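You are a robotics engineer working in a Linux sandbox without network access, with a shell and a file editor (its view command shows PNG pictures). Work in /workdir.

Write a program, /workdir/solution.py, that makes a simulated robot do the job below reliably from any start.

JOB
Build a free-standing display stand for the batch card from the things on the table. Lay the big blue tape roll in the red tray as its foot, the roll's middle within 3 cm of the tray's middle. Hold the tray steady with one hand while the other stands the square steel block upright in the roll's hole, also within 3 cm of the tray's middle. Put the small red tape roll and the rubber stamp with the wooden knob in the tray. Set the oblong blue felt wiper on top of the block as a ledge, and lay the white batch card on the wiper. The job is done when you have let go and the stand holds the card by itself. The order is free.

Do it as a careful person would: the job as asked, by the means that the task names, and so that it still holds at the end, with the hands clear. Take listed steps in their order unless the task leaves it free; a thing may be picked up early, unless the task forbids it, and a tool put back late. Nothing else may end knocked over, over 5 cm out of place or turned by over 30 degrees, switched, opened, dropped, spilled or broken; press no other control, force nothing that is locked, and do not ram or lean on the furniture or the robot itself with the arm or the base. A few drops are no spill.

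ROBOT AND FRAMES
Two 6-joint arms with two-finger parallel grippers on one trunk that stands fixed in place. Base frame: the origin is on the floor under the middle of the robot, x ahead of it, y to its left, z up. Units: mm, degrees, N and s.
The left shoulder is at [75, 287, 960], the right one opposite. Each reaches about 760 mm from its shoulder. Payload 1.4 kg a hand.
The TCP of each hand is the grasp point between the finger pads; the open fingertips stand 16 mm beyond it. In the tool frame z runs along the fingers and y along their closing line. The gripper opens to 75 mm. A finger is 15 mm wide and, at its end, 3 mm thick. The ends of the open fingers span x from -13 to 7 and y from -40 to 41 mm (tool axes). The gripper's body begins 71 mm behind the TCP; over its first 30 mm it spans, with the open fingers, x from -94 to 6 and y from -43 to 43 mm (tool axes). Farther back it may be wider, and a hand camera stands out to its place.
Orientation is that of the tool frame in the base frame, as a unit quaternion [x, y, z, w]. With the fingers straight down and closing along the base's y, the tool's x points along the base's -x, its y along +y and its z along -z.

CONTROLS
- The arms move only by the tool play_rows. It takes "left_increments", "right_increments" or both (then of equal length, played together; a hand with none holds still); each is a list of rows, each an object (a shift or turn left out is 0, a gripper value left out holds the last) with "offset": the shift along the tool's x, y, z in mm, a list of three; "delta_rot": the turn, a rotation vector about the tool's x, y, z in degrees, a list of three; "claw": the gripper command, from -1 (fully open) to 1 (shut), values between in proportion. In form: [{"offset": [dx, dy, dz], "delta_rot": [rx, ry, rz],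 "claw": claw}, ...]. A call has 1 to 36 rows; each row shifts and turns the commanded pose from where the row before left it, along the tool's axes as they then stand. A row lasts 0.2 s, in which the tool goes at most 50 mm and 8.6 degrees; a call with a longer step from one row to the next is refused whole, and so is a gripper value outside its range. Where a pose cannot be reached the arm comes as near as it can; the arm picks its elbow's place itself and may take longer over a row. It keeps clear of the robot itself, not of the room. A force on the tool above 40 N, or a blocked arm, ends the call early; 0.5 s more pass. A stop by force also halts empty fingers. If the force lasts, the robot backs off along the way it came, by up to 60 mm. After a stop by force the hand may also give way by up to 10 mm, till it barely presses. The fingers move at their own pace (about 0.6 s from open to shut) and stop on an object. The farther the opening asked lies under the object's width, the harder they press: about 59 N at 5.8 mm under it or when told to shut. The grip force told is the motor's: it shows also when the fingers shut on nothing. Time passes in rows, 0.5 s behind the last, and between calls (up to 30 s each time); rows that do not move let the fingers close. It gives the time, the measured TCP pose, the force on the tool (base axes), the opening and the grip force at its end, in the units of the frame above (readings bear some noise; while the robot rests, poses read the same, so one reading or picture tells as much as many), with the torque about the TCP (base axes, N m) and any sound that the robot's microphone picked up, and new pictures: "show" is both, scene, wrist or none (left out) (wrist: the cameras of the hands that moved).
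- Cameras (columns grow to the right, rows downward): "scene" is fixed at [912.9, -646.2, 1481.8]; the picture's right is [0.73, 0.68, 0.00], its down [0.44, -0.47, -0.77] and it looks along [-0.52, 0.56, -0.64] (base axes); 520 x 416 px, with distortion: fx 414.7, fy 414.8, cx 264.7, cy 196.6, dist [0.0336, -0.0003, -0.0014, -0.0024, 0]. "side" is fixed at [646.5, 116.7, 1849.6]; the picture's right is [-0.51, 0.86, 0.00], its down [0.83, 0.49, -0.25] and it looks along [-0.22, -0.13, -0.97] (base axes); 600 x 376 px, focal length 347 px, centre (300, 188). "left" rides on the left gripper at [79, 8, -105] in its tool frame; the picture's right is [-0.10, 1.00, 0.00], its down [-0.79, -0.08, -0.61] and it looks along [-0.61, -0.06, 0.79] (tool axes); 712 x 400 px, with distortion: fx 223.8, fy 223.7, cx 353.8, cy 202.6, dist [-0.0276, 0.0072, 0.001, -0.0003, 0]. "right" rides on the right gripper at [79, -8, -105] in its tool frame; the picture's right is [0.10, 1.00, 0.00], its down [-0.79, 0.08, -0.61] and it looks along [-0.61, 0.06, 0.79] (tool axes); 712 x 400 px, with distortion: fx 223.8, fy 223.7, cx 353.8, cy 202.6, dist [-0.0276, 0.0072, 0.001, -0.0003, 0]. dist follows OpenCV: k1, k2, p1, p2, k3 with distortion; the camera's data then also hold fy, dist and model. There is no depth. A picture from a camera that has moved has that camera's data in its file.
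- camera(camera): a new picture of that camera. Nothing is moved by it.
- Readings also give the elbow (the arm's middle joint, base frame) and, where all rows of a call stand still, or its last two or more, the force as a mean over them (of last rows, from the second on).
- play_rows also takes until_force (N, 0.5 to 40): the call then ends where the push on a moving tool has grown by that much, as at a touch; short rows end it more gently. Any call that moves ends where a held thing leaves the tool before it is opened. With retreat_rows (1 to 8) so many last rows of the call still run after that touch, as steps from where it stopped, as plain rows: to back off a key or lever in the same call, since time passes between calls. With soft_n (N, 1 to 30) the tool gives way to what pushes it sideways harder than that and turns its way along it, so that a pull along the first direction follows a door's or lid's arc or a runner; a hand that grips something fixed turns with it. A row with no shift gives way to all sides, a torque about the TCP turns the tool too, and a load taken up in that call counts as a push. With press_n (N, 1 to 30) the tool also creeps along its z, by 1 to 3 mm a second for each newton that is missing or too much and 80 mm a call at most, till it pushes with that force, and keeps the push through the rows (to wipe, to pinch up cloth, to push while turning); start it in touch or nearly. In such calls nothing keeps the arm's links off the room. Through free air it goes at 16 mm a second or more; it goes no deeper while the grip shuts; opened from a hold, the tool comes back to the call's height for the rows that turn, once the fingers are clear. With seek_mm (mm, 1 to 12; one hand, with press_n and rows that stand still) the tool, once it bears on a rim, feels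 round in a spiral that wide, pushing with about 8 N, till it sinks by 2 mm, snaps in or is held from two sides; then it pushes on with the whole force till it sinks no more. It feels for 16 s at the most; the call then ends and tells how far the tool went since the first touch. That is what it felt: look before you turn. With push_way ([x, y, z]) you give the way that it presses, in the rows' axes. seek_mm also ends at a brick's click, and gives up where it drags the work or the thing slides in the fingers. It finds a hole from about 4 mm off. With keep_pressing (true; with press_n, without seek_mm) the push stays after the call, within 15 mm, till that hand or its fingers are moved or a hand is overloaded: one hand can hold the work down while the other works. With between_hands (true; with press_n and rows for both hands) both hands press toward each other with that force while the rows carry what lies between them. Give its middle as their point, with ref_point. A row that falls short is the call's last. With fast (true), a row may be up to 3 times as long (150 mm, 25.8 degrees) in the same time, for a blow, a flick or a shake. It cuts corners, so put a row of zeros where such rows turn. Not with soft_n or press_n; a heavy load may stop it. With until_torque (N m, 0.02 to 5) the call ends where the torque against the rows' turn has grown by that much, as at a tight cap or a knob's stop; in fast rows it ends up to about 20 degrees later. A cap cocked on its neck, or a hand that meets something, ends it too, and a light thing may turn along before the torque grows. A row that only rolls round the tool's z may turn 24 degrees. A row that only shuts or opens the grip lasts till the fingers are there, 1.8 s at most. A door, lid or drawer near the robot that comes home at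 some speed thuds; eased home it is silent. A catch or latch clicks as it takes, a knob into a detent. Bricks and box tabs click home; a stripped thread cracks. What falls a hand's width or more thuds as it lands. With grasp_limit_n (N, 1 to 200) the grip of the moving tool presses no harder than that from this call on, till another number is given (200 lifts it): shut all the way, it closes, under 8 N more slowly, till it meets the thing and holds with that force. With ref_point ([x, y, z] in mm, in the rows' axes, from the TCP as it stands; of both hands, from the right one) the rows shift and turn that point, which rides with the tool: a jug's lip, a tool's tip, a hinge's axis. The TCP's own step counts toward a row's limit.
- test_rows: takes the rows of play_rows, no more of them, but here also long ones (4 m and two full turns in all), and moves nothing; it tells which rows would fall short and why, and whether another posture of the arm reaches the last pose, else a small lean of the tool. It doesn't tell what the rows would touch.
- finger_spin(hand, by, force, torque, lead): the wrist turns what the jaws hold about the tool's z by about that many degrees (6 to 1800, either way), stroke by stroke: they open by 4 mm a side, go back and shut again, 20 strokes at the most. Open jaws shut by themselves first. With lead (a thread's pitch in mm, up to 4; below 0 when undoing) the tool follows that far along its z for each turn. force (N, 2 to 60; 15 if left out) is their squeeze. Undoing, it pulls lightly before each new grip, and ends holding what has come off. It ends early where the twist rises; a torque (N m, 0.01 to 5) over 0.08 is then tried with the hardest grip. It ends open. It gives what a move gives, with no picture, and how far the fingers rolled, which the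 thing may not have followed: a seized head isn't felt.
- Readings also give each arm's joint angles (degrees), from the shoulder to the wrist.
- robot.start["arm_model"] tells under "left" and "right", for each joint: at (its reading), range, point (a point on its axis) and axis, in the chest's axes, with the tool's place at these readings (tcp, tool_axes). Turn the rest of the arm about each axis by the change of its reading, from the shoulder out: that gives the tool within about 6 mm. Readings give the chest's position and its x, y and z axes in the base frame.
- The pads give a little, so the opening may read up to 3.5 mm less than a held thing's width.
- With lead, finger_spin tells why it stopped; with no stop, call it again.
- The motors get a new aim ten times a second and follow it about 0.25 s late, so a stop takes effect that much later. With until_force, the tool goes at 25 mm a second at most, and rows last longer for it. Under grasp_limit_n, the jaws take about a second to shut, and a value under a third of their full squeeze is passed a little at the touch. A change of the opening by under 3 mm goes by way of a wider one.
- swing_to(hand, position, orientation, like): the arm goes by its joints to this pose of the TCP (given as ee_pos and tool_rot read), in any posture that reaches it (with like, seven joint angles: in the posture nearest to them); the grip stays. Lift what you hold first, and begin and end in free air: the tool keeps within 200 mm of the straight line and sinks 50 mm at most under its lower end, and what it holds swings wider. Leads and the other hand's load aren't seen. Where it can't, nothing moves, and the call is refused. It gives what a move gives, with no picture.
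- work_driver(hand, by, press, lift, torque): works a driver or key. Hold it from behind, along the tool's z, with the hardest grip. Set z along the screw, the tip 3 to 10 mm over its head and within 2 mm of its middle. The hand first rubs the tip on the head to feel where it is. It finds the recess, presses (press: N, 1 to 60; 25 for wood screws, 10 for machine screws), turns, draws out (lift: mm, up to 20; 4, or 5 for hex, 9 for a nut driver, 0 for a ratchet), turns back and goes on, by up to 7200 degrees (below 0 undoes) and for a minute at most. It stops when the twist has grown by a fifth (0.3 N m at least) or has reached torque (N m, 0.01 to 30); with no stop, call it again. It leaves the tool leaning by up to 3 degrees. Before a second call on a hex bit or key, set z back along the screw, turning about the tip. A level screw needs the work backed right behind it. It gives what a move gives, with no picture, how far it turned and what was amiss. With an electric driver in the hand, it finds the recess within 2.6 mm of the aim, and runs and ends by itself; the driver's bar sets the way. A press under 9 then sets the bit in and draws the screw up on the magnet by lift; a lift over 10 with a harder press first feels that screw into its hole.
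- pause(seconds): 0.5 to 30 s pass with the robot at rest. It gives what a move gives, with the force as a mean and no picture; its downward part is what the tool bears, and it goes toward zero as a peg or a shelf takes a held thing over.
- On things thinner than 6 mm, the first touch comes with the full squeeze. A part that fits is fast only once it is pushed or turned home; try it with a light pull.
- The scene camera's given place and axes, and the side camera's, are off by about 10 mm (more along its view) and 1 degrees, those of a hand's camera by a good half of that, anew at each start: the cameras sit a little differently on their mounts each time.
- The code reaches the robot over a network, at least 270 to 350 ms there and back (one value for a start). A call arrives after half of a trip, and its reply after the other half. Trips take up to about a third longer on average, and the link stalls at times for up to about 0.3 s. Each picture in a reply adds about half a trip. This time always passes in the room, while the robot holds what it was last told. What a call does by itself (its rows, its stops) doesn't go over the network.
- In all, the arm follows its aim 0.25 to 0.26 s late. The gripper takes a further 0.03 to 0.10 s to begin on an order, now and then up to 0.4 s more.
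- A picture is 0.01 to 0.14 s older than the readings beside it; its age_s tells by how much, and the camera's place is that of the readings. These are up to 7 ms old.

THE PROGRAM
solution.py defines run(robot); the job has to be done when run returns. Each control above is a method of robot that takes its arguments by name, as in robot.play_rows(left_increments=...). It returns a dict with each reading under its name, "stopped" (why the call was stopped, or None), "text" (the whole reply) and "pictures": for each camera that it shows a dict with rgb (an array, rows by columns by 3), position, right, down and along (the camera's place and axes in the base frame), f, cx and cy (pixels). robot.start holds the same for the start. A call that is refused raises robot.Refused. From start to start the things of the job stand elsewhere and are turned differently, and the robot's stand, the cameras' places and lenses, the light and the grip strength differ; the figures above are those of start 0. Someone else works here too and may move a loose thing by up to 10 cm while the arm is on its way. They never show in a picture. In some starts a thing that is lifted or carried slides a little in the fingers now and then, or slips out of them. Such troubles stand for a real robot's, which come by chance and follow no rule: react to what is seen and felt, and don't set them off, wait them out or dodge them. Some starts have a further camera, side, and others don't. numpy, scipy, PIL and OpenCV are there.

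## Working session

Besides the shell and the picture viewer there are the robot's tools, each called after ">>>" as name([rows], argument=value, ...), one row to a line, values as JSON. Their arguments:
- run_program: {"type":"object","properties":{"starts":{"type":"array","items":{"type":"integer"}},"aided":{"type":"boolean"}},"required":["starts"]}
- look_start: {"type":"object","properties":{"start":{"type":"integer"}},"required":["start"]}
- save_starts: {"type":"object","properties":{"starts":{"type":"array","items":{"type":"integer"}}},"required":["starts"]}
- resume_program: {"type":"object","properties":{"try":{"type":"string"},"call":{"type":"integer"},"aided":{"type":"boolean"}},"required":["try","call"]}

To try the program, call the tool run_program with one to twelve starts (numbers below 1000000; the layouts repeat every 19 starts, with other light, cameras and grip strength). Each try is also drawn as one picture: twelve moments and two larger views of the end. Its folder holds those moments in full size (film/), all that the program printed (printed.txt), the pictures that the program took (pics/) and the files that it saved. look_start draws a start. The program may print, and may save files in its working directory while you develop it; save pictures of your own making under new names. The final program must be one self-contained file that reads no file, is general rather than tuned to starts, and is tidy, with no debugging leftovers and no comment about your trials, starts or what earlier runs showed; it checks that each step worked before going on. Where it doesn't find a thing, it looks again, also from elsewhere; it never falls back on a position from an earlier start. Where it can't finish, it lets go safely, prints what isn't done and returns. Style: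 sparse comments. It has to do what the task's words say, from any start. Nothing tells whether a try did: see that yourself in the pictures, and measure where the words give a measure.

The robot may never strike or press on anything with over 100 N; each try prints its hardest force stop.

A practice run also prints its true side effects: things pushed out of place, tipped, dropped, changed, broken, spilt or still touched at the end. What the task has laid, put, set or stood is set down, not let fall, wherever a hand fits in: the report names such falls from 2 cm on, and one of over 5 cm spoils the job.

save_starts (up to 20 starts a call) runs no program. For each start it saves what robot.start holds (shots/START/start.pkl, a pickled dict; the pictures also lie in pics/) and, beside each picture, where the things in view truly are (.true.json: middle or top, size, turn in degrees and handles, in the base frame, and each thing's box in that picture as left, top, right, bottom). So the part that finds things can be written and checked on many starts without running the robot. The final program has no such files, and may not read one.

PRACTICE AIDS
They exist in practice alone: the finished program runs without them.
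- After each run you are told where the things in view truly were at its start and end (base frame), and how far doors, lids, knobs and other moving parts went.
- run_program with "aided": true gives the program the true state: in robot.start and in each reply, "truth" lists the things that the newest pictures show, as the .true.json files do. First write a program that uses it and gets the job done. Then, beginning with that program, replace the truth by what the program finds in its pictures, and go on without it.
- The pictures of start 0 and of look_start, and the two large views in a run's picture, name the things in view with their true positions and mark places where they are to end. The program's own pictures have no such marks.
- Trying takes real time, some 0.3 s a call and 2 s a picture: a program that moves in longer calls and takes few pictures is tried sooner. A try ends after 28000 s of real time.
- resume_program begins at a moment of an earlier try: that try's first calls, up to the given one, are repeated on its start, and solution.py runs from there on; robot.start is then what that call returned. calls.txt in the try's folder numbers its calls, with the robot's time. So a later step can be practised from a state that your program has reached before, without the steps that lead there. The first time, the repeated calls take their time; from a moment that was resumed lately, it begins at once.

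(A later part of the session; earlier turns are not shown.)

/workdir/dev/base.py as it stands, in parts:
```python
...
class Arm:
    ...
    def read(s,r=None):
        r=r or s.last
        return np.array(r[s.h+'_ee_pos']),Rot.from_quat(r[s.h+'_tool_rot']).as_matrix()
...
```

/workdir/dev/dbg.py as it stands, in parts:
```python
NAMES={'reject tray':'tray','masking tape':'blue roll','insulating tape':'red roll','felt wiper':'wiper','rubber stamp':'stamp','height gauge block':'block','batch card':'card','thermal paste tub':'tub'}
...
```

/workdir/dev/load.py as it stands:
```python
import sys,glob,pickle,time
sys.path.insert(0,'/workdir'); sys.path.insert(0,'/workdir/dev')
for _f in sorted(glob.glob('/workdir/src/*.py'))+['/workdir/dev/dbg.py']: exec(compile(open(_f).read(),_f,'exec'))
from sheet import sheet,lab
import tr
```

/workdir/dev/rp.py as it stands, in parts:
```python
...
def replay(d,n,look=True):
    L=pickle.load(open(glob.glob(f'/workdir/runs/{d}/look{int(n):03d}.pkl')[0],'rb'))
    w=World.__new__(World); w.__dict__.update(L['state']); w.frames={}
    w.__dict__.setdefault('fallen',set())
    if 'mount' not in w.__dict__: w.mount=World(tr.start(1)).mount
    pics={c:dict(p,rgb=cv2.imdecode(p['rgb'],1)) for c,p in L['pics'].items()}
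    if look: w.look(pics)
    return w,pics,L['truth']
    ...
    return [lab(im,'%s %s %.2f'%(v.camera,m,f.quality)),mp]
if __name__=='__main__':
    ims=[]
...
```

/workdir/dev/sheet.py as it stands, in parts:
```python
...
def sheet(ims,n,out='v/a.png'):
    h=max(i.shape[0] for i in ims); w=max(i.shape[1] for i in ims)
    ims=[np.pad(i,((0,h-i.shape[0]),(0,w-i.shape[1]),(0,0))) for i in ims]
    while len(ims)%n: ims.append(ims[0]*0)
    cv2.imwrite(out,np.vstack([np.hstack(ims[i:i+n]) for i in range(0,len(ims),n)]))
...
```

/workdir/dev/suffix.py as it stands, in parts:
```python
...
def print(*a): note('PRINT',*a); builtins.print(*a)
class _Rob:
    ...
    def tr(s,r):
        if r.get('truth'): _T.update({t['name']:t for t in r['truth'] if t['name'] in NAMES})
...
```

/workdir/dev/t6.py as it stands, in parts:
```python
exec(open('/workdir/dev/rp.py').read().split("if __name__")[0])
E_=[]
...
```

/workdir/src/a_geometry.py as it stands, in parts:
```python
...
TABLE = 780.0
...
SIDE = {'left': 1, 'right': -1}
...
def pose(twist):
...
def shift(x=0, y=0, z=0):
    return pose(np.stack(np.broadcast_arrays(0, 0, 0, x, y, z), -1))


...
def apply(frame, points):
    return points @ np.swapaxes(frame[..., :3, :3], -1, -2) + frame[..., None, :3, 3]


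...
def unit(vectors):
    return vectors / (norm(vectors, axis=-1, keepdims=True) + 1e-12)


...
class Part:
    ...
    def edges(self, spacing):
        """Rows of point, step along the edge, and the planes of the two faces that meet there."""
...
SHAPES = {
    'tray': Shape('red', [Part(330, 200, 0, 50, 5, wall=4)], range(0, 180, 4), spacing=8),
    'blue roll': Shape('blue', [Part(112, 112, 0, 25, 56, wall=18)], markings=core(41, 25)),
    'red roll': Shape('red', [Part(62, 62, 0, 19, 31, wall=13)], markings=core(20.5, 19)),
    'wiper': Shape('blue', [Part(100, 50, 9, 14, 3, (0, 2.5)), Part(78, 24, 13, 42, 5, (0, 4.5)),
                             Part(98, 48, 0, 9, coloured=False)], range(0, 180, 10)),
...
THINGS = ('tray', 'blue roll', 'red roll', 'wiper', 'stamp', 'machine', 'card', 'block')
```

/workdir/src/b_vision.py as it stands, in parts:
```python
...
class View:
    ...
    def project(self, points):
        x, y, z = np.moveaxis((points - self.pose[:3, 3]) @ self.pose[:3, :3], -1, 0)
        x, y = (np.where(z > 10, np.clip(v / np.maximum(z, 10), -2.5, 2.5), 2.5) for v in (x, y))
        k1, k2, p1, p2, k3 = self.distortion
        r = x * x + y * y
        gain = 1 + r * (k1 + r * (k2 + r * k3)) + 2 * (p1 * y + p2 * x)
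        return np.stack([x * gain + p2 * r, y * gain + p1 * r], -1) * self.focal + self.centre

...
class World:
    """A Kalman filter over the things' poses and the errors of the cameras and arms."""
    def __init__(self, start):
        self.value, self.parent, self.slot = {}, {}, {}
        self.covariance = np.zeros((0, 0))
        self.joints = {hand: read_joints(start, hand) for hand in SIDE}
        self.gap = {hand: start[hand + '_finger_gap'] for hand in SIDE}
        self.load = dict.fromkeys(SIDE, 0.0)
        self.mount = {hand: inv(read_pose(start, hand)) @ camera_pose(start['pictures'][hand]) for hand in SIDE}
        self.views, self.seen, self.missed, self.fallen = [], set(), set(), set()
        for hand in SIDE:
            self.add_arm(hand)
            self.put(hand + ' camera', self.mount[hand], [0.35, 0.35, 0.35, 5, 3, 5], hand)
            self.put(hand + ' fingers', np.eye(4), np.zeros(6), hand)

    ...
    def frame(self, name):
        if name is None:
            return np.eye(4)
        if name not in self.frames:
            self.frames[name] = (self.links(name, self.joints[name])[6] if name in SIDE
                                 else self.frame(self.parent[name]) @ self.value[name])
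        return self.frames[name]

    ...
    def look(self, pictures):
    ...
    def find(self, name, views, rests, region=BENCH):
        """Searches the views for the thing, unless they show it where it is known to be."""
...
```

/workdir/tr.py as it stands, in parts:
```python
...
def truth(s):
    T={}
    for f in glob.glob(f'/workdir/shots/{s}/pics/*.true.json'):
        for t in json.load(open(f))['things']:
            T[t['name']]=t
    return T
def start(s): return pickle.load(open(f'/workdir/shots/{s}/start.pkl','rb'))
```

```bash
cd /workdir && cat > dev/t7.py <<'E'
exec(open('/workdir/dev/rp.py').read().split("if __name__")[0])
def boxes(w,v,c3,r,size=520):
    c=v.project(np.array([c3],float))[0]; z=size/2/r; M=np.array([[z,0,size/2-z*c[0]],[0,z,size/2-z*c[1]]])
    im=cv2.warpAffine((255*(v.image[:,:,::-1]/255)**.7).astype(np.uint8),M,(size,size),flags=cv2.INTER_CUBIC)
    for p in SHAPES['machine'].parts[1:]:
        P=v.project(apply(w.frame('machine'),np.array(p.edges(5))[:,:3]))
        for q in P: cv2.circle(im,tuple(int(a) for a in M@[*q,1]),1,(0,255,0),-1)
    return im
if __name__=='__main__':
  ims=[]
  for s,c in((11,(720,220,830)),(14,(740,380,830))):
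    st=tr.start(s); w=World(st); w.look(st['pictures']); fixed=[v for v in w.views if v.camera not in SIDE]
    for m in THINGS[:6]: w.find(m,fixed,[shift(z=TABLE)])
    T=tr.truth(s); print({NAMES[k]:(t['centre'],t['yaw']) for k,t in T.items() if k in NAMES})
    for v in fixed: v.pose=w.frame(v.camera+' camera'); ims.append(boxes(w,v,c,45))
  sheet(ims,2)
E
python dev/t7.py
```

```text
{'blue roll': ([591.0, -411.0, 792.0], -48.0), 'tray': ([520.0, 7.0, 805.0], -166.0), 'block': ([699.0, 186.0, 825.0], 41.0), 'red roll': ([609.0, 409.0, 789.0], 18.0), 'stamp': ([446.0, -426.0, 819.0], 61.0), 'wiper': ([489.0, -213.0, 801.0], -94.0), 'card': ([460.0, 240.0, 811.0], -90.0), 'tub': ([460.0, 240.0, 795.0], -90.0)}
{'blue roll': ([647.0, -306.0, 792.0], 26.0), 'tray': ([634.0, 12.0, 805.0], -100.0), 'block': ([632.0, 258.0, 825.0], 69.0), 'red roll': ([745.0, 415.0, 789.0], -93.0), 'stamp': ([468.0, -465.0, 819.0], -173.0), 'wiper': ([496.0, -271.0, 801.0], 158.0), 'card': ([510.0, 290.0, 811.0], -90.0), 'tub': ([510.0, 290.0, 795.0], -90.0)}
```

View /workdir/v/a.png

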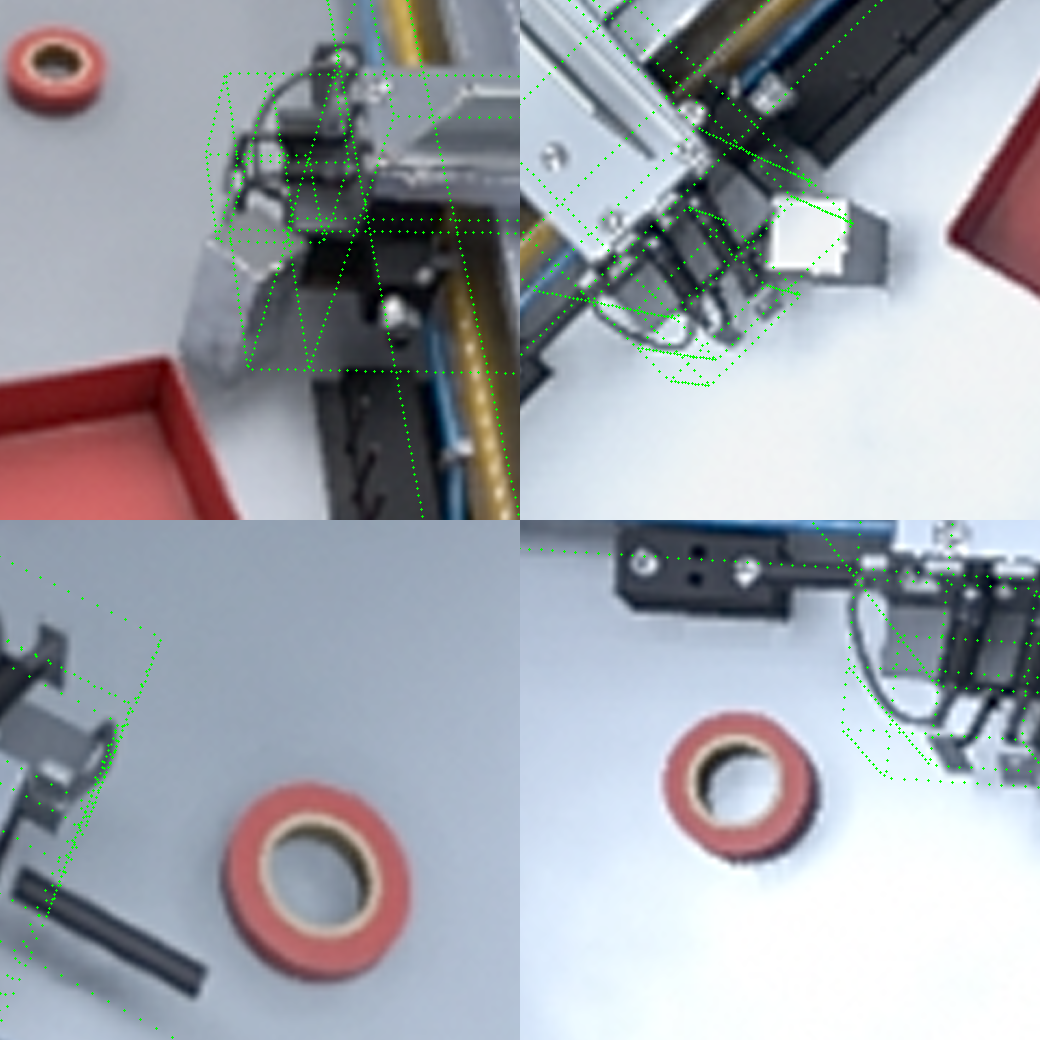

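```bash
cd /workdir && cat > dev/t8.py <<'E'
exec(open('/workdir/dev/t7.py').read().split("if __name__=='__main__':\n  ims")[0])
# virtual upright pinhole view aimed at a point in the machine frame
def virt(w,v,c,half=95,size=440,grid_=None):
    Mf=w.frame('machine'); C=apply(Mf,np.array([c],float))[0]; e=v.pose[:3,3]; a=unit(C-e); r=unit(np.cross(a,[0,0,1])); d=np.cross(a,r); D=norm(C-e)
    u=np.linspace(-half,half,size); P=C+u[None,:,None]*r+u[:,None,None]*d
    im=cv2.remap(v.image,v.project(P).astype(np.float32),None,cv2.INTER_CUBIC); im=np.ascontiguousarray((255*(np.clip(im,0,255)[:,:,::-1]/255)**.55).astype(np.uint8))
    def pr(X): X=X-e; return ((np.c_[X@r,X@d]/(X@a)[:,None]*D+half)/(2*half)*size).astype(int)
    for p in SHAPES['machine'].parts[1:]:
        for q in pr(apply(Mf,np.array(p.edges(5))[:,:3])): cv2.circle(im,tuple(q),0,(0,255,0),-1)
    return lab(im,str(apply(inv(Mf),e[None])[0].round())),(inv(Mf),e,C,r,d,half,size)
if __name__=='__main__':
  c=(15,660,90); C=[]
  for d in ('012_start0','012_start2','012_start3','012_start9','012_start12'):
    for f in sorted(glob.glob(f'runs/{d}/L*_left.jpg')+glob.glob(f'runs/{d}/L*_right.jpg')):
        n=int(f.split('/L')[1][:3]); h=f.split('_')[-1][:-4]
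        if n<9: continue
        st=pickle.load(open(f'runs/{d}/look{n:03d}.pkl','rb'))['state']; w=World.__new__(World); w.__dict__.update(st); w.frames={}
        cam=inv(w.frame('machine'))@w.frame(h+' camera'); x=apply(inv(cam),np.array([c],float))[0]
        if x[2]>0 and abs(x[0]/x[2])<1.2 and -.6<x[1]/x[2]<.15+.4*abs(x[0]/x[2]) and norm(x)<330: C.append((norm(x),d,n,h,cam[:3,3]))
  C.sort(key=lambda r:r[0]); S=[]
  for r in C:
    if all(norm(r[4]-s[4])>60 for s in S): S.append(r)
  ims=[]; G=[]
  for r in S[:9]:
    w,_,_=replay(r[1],r[2]); v=[v for v in w.views if v.camera==r[3]][0]; im,g=virt(w,v,c); ims.append(im); G.append(g); print(r[:4])
  sheet(ims,3); pickle.dump(G,open('/tmp/G.pkl','wb'))
E
python dev/t8.py
```

```text
(np.float64(202.44440876143977), '012_start3', 23, 'left')
(np.float64(227.17819445483377), '012_start12', 47, 'left')
(np.float64(236.4613927633455), '012_start12', 57, 'left')
(np.float64(241.22297610643798), '012_start9', 92, 'left')
(np.float64(241.4565998168636), '012_start3', 21, 'left')
(np.float64(259.9244327360174), '012_start12', 45, 'left')
(np.float64(296.5404011691568), '012_start9', 36, 'left')
(np.float64(329.1194300262774), '012_start9', 78, 'left')
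```

View /workdir/v/a.png

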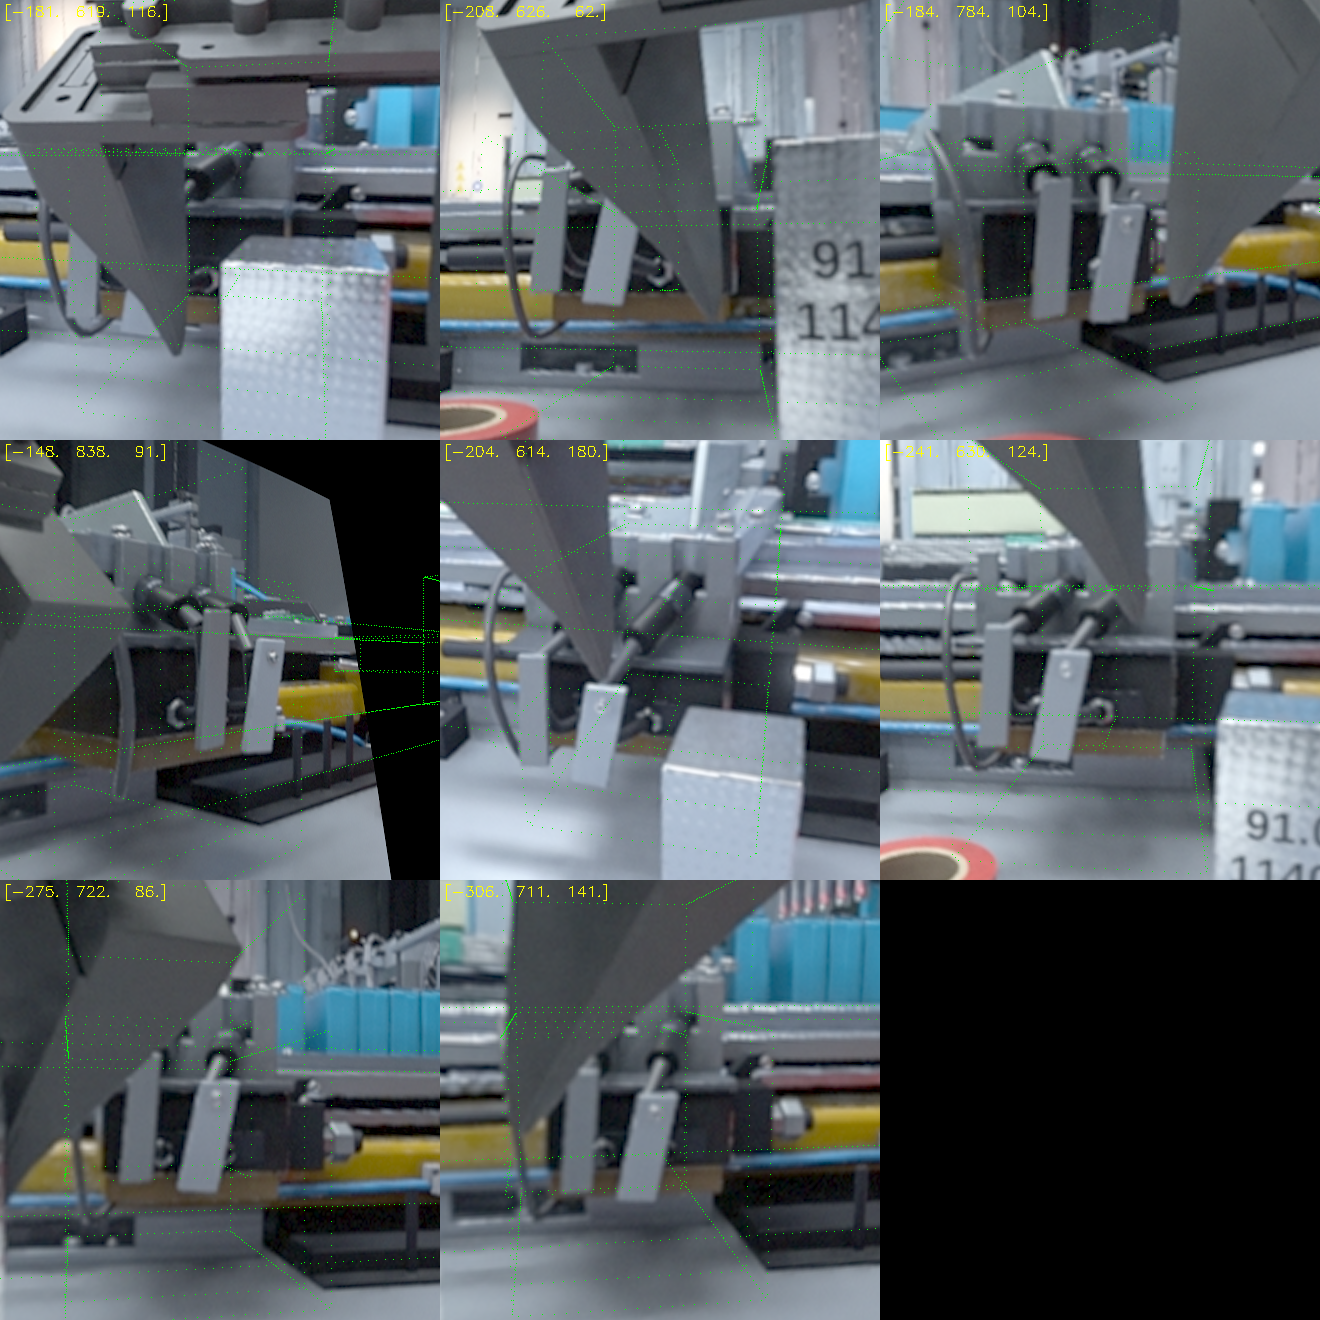

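```bash
cd /workdir && cat build.sh && wc -l src/*.py dev/*.py && cat src/a_geometry.py
```

```text
#!/bin/bash
cd /workdir
if [ "$1" = final ]; then cat src/*.py > solution.py; else cat src/*.py dev/dbg.py dev/suffix.py > solution.py; fi
python -c "import solution"
  272 src/a_geometry.py
  432 src/b_vision.py
  121 src/c_arm.py
  167 src/d_plan.py
  232 src/e_job.py
   50 dev/base.py
   29 dev/col.py
   19 dev/dbg.py
   32 dev/dims.py
   17 dev/e1.py
   26 dev/e2.py
   31 dev/e3.py
   47 dev/fing.py
   33 dev/hmap.py
   16 dev/kin.py
   15 dev/lg.py
    5 dev/load.py
   28 dev/rp.py
    6 dev/sh.py
    8 dev/sheet.py
   10 dev/st.py
   67 dev/suffix.py
   15 dev/t1.py
   21 dev/t2.py
   12 dev/t3.py
   22 dev/t4.py
   15 dev/t5.py
   13 dev/t6.py
   16 dev/t7.py
   26 dev/t8.py
  121 dev/vis0.py
 1924 total
"""Builds the display stand for the batch card. Units: mm, degrees, N."""
import itertools

import cv2
import numpy as np
from numpy.linalg import inv, norm, solve
from scipy.spatial import ConvexHull
from scipy.spatial.distance import cdist
from scipy.spatial.transform import Rotation

DEG = np.pi / 180
TABLE = 780.0
TRAY_FLOOR = 4.0
SIDE = {'left': 1, 'right': -1}
OTHER = {'left': 'right', 'right': 'left'}


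# Poses are 4 x 4 matrices, or stacks of them.

def pose(twist):
    twist = np.asarray(twist, float)
    frame = np.zeros(twist.shape[:-1] + (4, 4))
    rotation = Rotation.from_rotvec(twist[..., :3].reshape(-1, 3) * DEG).as_matrix()
    frame[..., :3, :3] = rotation.reshape(twist.shape[:-1] + (3, 3))
    frame[..., :3, 3] = twist[..., 3:]
    frame[..., 3, 3] = 1
    return frame


def shift(x=0, y=0, z=0):
    return pose(np.stack(np.broadcast_arrays(0, 0, 0, x, y, z), -1))


def turn(x=0, y=0, z=0):
    return pose(np.stack(np.broadcast_arrays(x, y, z, 0, 0, 0), -1))


def nudged(frame, twist):
    origin = frame[:3, 3]
    return shift(*origin) @ pose(twist) @ shift(*-origin) @ frame


def apply(frame, points):
    return points @ np.swapaxes(frame[..., :3, :3], -1, -2) + frame[..., None, :3, 3]


def step_between(a, b):
    step = inv(a) @ b
    return step[..., :3, 3], Rotation.from_matrix(step[..., :3, :3]).as_rotvec() / DEG


def apart(a, b):
    return tuple(norm(part, axis=-1) for part in step_between(a, b))


def unit(vectors):
    return vectors / (norm(vectors, axis=-1, keepdims=True) + 1e-12)


def grid(*axes):
    return [axis.ravel() for axis in np.meshgrid(*axes, indexing='ij')]


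# The robot.

JOINT_AXES = (2, 1, 1, 1, 2, 0)
JOINT_LOW = np.array([-120, -60, 22, -88, -88, -118])
JOINT_HIGH = np.array([120, 115, 170, 88, 88, 118])
STIFFNESS = np.array([80, 80, 80, 10, 10, 10]) * 1000 * DEG
FINGER_OUTLINES = (
    [[9.6, -60.7, -66.1], [10.4, -59.8, -55.2], [9.5, -43.5, -13.7], [7.5, -40.1, 16],
     [6.7, -37.5, 16], [-6.9, -37.5, 14.3], [-53.6, -39, -45.6]],
    [[-41.5, 38.4, -33.6], [-7.7, 37.4, 12.9], [6.7, 37.5, 16], [7.5, 40.1, 16],
     [9.3, 44.1, -13.8], [9.3, 59.6, -50.8], [7.8, 60.6, -73.4]])


def read_pose(reply, hand):
    frame = shift(*reply[hand + '_ee_pos'])
    frame[:3, :3] = Rotation.from_quat(reply[hand + '_tool_rot']).as_matrix()
    return frame


def read_joints(reply, hand):
    q, s = reply[hand + '_joint angles'], SIDE[hand]
    return np.array([-s * q[0], q[1], q[3], q[4], s * (q[5] - 90), -s * q[6]])


def links(hand, q):
    """The frames of the six joints, then the tool's."""
    q = np.moveaxis(np.asarray(q, float), -1, 0)
    steps = [shift(60, 300 * SIDE[hand], 960) @ turn(z=q[0]), shift(20) @ turn(y=q[1]),
             shift(z=264) @ turn(y=q[2] - 90), shift(245, 0, 60) @ turn(y=q[3]),
             shift(74) @ turn(z=q[4]), turn(x=q[5]), turn(y=90) @ shift(44, 0, 166.3)]
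    return list(itertools.accumulate(steps, np.matmul))


def joints_for(hand, tool):
    """Joint angles for tool poses. Out of reach, the elbow comes out under its limit."""
    rotation = tool[..., :3, :3]
    wrist = tool[..., :3, 3] - rotation @ [44, 0, 166.3] - [60, 300 * SIDE[hand], 960]
    yaw = np.arctan2(wrist[..., 1], wrist[..., 0])
    out = np.stack([np.cos(yaw), np.sin(yaw), 0 * yaw], -1)
    across = np.einsum('...i,...ij->...j', np.cross([0, 0, 1], out), rotation)
    pitch = np.arctan2(-rotation[..., 2, 2], (out * rotation[..., 2]).sum(-1))
    swing = np.arcsin(np.clip(across[..., 2], -1, 1))
    roll = np.arctan2(across[..., 0], across[..., 1])
    ahead = np.hypot(wrist[..., 0], wrist[..., 1]) - 20 - 74 * np.cos(pitch)
    above = wrist[..., 2] + 74 * np.sin(pitch)
    upper, fore = 264, np.hypot(245, 60)
    bend = np.arccos(np.clip((ahead**2 + above**2 - upper**2 - fore**2) / (2 * upper * fore), -1, 1))
    shoulder = np.arctan2(ahead, above) - np.arctan2(fore * np.sin(bend), upper + fore * np.cos(bend))
    elbow = bend + np.arctan2(60, 245)
    return np.stack([yaw, shoulder, elbow, pitch - shoulder - elbow + np.pi / 2, swing, roll], -1) / DEG


def joint_twists(frames, point):
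    axes = np.stack([f[..., :3, k] for f, k in zip(frames, JOINT_AXES)], -2)
    levers = np.stack([point - f[..., :3, 3] for f in frames[:6]], -2)
    return np.concatenate([axes, np.cross(axes, levers) * DEG], -1)


def sag(hand, q):
    """How far the joints give for each newton that hangs in the hand."""
    frames = links(hand, q)
    return -joint_twists(frames, frames[-1][..., :3, 3])[..., 5] / DEG / STIFFNESS


def beads(start, end, count, radius):
    return np.c_[np.linspace(start, end, count), np.full(count, radius)]


def arm_pieces(hand, gap):
    """The arm as groups of spheres (x, y, z, radius), each with its link's number."""
    pieces = []
    for s in (-1, 1):
        rows = [beads([8, s * (gap / 2 + 21), -52], [8, s * (gap / 2 + 21), -70], 2, 2)]
        for z in (14.5, 8, 1, -7, -15, -27, -41, -58):
            r = np.interp(z, [-55, -14, 16], [11.5, 3, 1.5])
            y = s * (gap / 2 + r)
            rows.append(beads([8 - r, y, z], [r - 7 - 0.76 * (14.5 - z), y, z], 3, r))
        pieces.append((6, np.vstack(rows)))
    return pieces + [
        (6, np.vstack([beads([-7, y, -86], [-79, y, -86], 4, 15) for y in (-30, -10, 10, 30)])),
        (6, np.vstack([beads([20, 0, -112], [56, 0, -112], 3, 10), [82, 8 * SIDE[hand], -109, 19]])),
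        (6, beads([-44, 0, -130], [-44, 0, -166], 2, 45)),
        (3, beads([0, 0, 0], [74, 0, 55], 3, 42)),
        (2, beads([-15, 0, 40], [245, 0, 60], 6, 42)),
        (1, beads([0, 0, 60], [0, 0, 264], 4, 48))]


def placed(frame, spheres):
    centres = apply(frame, spheres[:, :3])
    return np.concatenate([centres, np.broadcast_to(spheres[:, 3:], centres.shape[:-1] + (1,))], -1)


# The things.

class Part:
    """An upright prism with rounded corners and rims; with a wall it is hollow."""

    def __init__(self, length, width, low, high, corner=0, rims=(0, 0), wall=0, at=(0, 0), coloured=True):
        self.half = np.array([length, width, high - low]) / 2
        self.middle = np.array([*at, (low + high) / 2])
        self.corner, self.wall, self.coloured = corner, wall, coloured
        rings = [(corner - r + r * np.cos(a), s * (self.half[2] - r + r * np.sin(a)))
                 for s, r in zip((-1, 1), rims) for a in np.linspace(0, np.pi / 2, 5 if r > 8 else 3)]
        points = [[sx * (self.half[0] - corner + r * np.cos(a)), sy * (self.half[1] - corner + r * np.sin(a)), z]
                  for sx in (-1, 1) for sy in (-1, 1) for r, z in rings
                  for a in np.linspace(0, np.pi / 2, 3 + int(corner / 6))]
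        self.hull = ConvexHull(np.unique(np.round(points, 6), axis=0) + self.middle)
        self.planes = np.unique(self.hull.equations.round(4), axis=0)

    def distance(self, points):
        x, y, z = np.moveaxis(np.abs(points - self.middle) - self.half, -1, 0)
        flat = self.outside(x + self.corner, y + self.corner) - self.corner
        if self.wall:
            flat = np.abs(flat + self.wall / 2) - self.wall / 2
        return self.outside(flat, z)

    @staticmethod
    def outside(a, b):
        return np.sqrt(np.maximum(a, 0)**2 + np.maximum(b, 0)**2) + np.minimum(np.maximum(a, b), 0)

    def hides(self, eye, points):
        rays = points - eye
        slope = rays @ self.planes[:, :3].T + 1e-9
        crossing = -(self.planes[:, :3] @ eye + self.planes[:, 3] + 0.4) / slope
        enter = np.where(slope < 0, crossing, 0).max(1)
        leave = np.where(slope > 0, crossing, 1).min(1)
        hidden = enter < leave
        if self.wall:
            hidden &= (leave < 1) | (self.distance(eye + rays * enter[:, None]) < 0.5)
        return hidden

    def edges(self, spacing):
        """Rows of point, step along the edge, and the planes of the two faces that meet there."""
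        rows, planes = [], self.hull.equations
        for i, (corners, neighbours) in enumerate(zip(self.hull.simplices, self.hull.neighbors)):
            for k, j in enumerate(neighbours):
                if j > i and planes[i, :3] @ planes[j, :3] < 0.9999:
                    a, b = self.hull.points[np.delete(corners, k)]
                    if (b - a) @ np.cross(planes[i, :3], planes[j, :3]) < 0:
                        a, b = b, a
                    rows += edge_rows(a, b, spacing, np.r_[planes[i], planes[j]])
        return rows


def edge_rows(a, b, spacing, faces):
    count = max(1, round(norm(b - a) / spacing))
    return [np.r_[a + (b - a) * (k + 0.5) / count, (b - a) / count, faces] for k in range(count)]


def marking(line):
    line = np.asarray(line, float)
    return [row for a, b in zip(line, line[1:]) for row in edge_rows(a, b, 4, [0, 0, 0, 1, 0, 0, 0, -1])]


def core(radius, height):
    angles = np.linspace(2 * np.pi, 0, 49)
    return marking(np.c_[radius * np.cos(angles), radius * np.sin(angles), np.full(49, height)])


class Shape:
    def __init__(self, colour, parts, yaws=(0,), markings=(), spacing=4):
        self.colour, self.parts, self.yaws = colour, parts, yaws
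        self.edges = np.array([row for p in parts if p.coloured for row in p.edges(spacing)] + list(markings))
        self.height = self.edges[:, 2].max()
        points = np.array([row[:3] for p in parts for row in p.edges(spacing)]).reshape(-1, 3)
        points = points[np.argsort(-norm(points - [0, 0, self.height / 2], axis=1))]
        points = points[np.unique(np.floor(points / 14), axis=0, return_index=True)[1]]
        self.spheres = np.c_[points, np.ones(len(points))]

    def outline(self, eyes, stride=1):
        """For each eye (in the shape's frame): its number, and the edge rows that it sees as outline."""
        edges = self.edges[::stride]
        first = eyes @ edges[:, 6:9].T + edges[:, 9] > 0
        second = eyes @ edges[:, 10:13].T + edges[:, 13] > 0
        eye, row = np.nonzero(first | second if self.colour == 'steel' else first != second)
        return eye, edges[row, :3], edges[row, 3:6] * np.where(first[eye, row], 1, -1)[:, None], edges[row, 6:9].any(1)


def fixture(x0, x1, y0, y1, low, high):
    return Part(x1 - x0, y1 - y0, low, high, at=((x0 + x1) / 2, (y0 + y1) / 2), coloured=False)


def finger_shape(hand):
    lines = [np.array(line)[::SIDE[hand]] * [1, SIDE[hand], 1] for line in FINGER_OUTLINES]
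    return Shape('dark', [], markings=[row for line in lines for row in marking(line[::-1])])


SHAPES = {
    'tray': Shape('red', [Part(330, 200, 0, 50, 5, wall=4)], range(0, 180, 4), spacing=8),
    'blue roll': Shape('blue', [Part(112, 112, 0, 25, 56, wall=18)], markings=core(41, 25)),
    'red roll': Shape('red', [Part(62, 62, 0, 19, 31, wall=13)], markings=core(20.5, 19)),
    'wiper': Shape('blue', [Part(100, 50, 9, 14, 3, (0, 2.5)), Part(78, 24, 13, 42, 5, (0, 4.5)),
                             Part(98, 48, 0, 9, coloured=False)], range(0, 180, 10)),
    'stamp': Shape('wood', [Part(62, 32, 6, 17, 3, (0, 2.5)), Part(15, 15, 16, 50, 7.5),
                            Part(21, 21, 37, 55, 10.5, (10, 0)), Part(32, 32, 46, 78, 16, (16, 16)),
                            Part(60, 30, 0, 6, coloured=False)], range(0, 180, 15)),
    # The machine on the bench is placed by its green button.
    'machine': Shape('green', [Part(22, 22, 48, 53, 11), fixture(-42, 35, -165, 85, 0, 44),
                               fixture(-45, 200, 193, 257, 75, 115), fixture(5, 200, 613, 725, 0, 120),
                               fixture(-20, 40, 655, 725, 60, 120), fixture(40, 200, 613, 725, 0, 190),
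                               fixture(90, 300, -245, 1200, 0, 120), fixture(-305, -105, -600, -277, 0, 85),
                               fixture(-60, 300, -600, -245, 0, 250)]),
    'card': Shape('white', [Part(127, 76, 0, 1.6)], range(0, 180, 6)),
    'block': Shape('steel', [Part(40, 40, 0, 91)], range(0, 90, 15)),
    'tub': Shape(None, [Part(86, 86, 0, 30, 43)]),
    'left fingers': finger_shape('left'),
    'right fingers': finger_shape('right'),
}
THINGS = ('tray', 'blue roll', 'red roll', 'wiper', 'stamp', 'machine', 'card', 'block')
```

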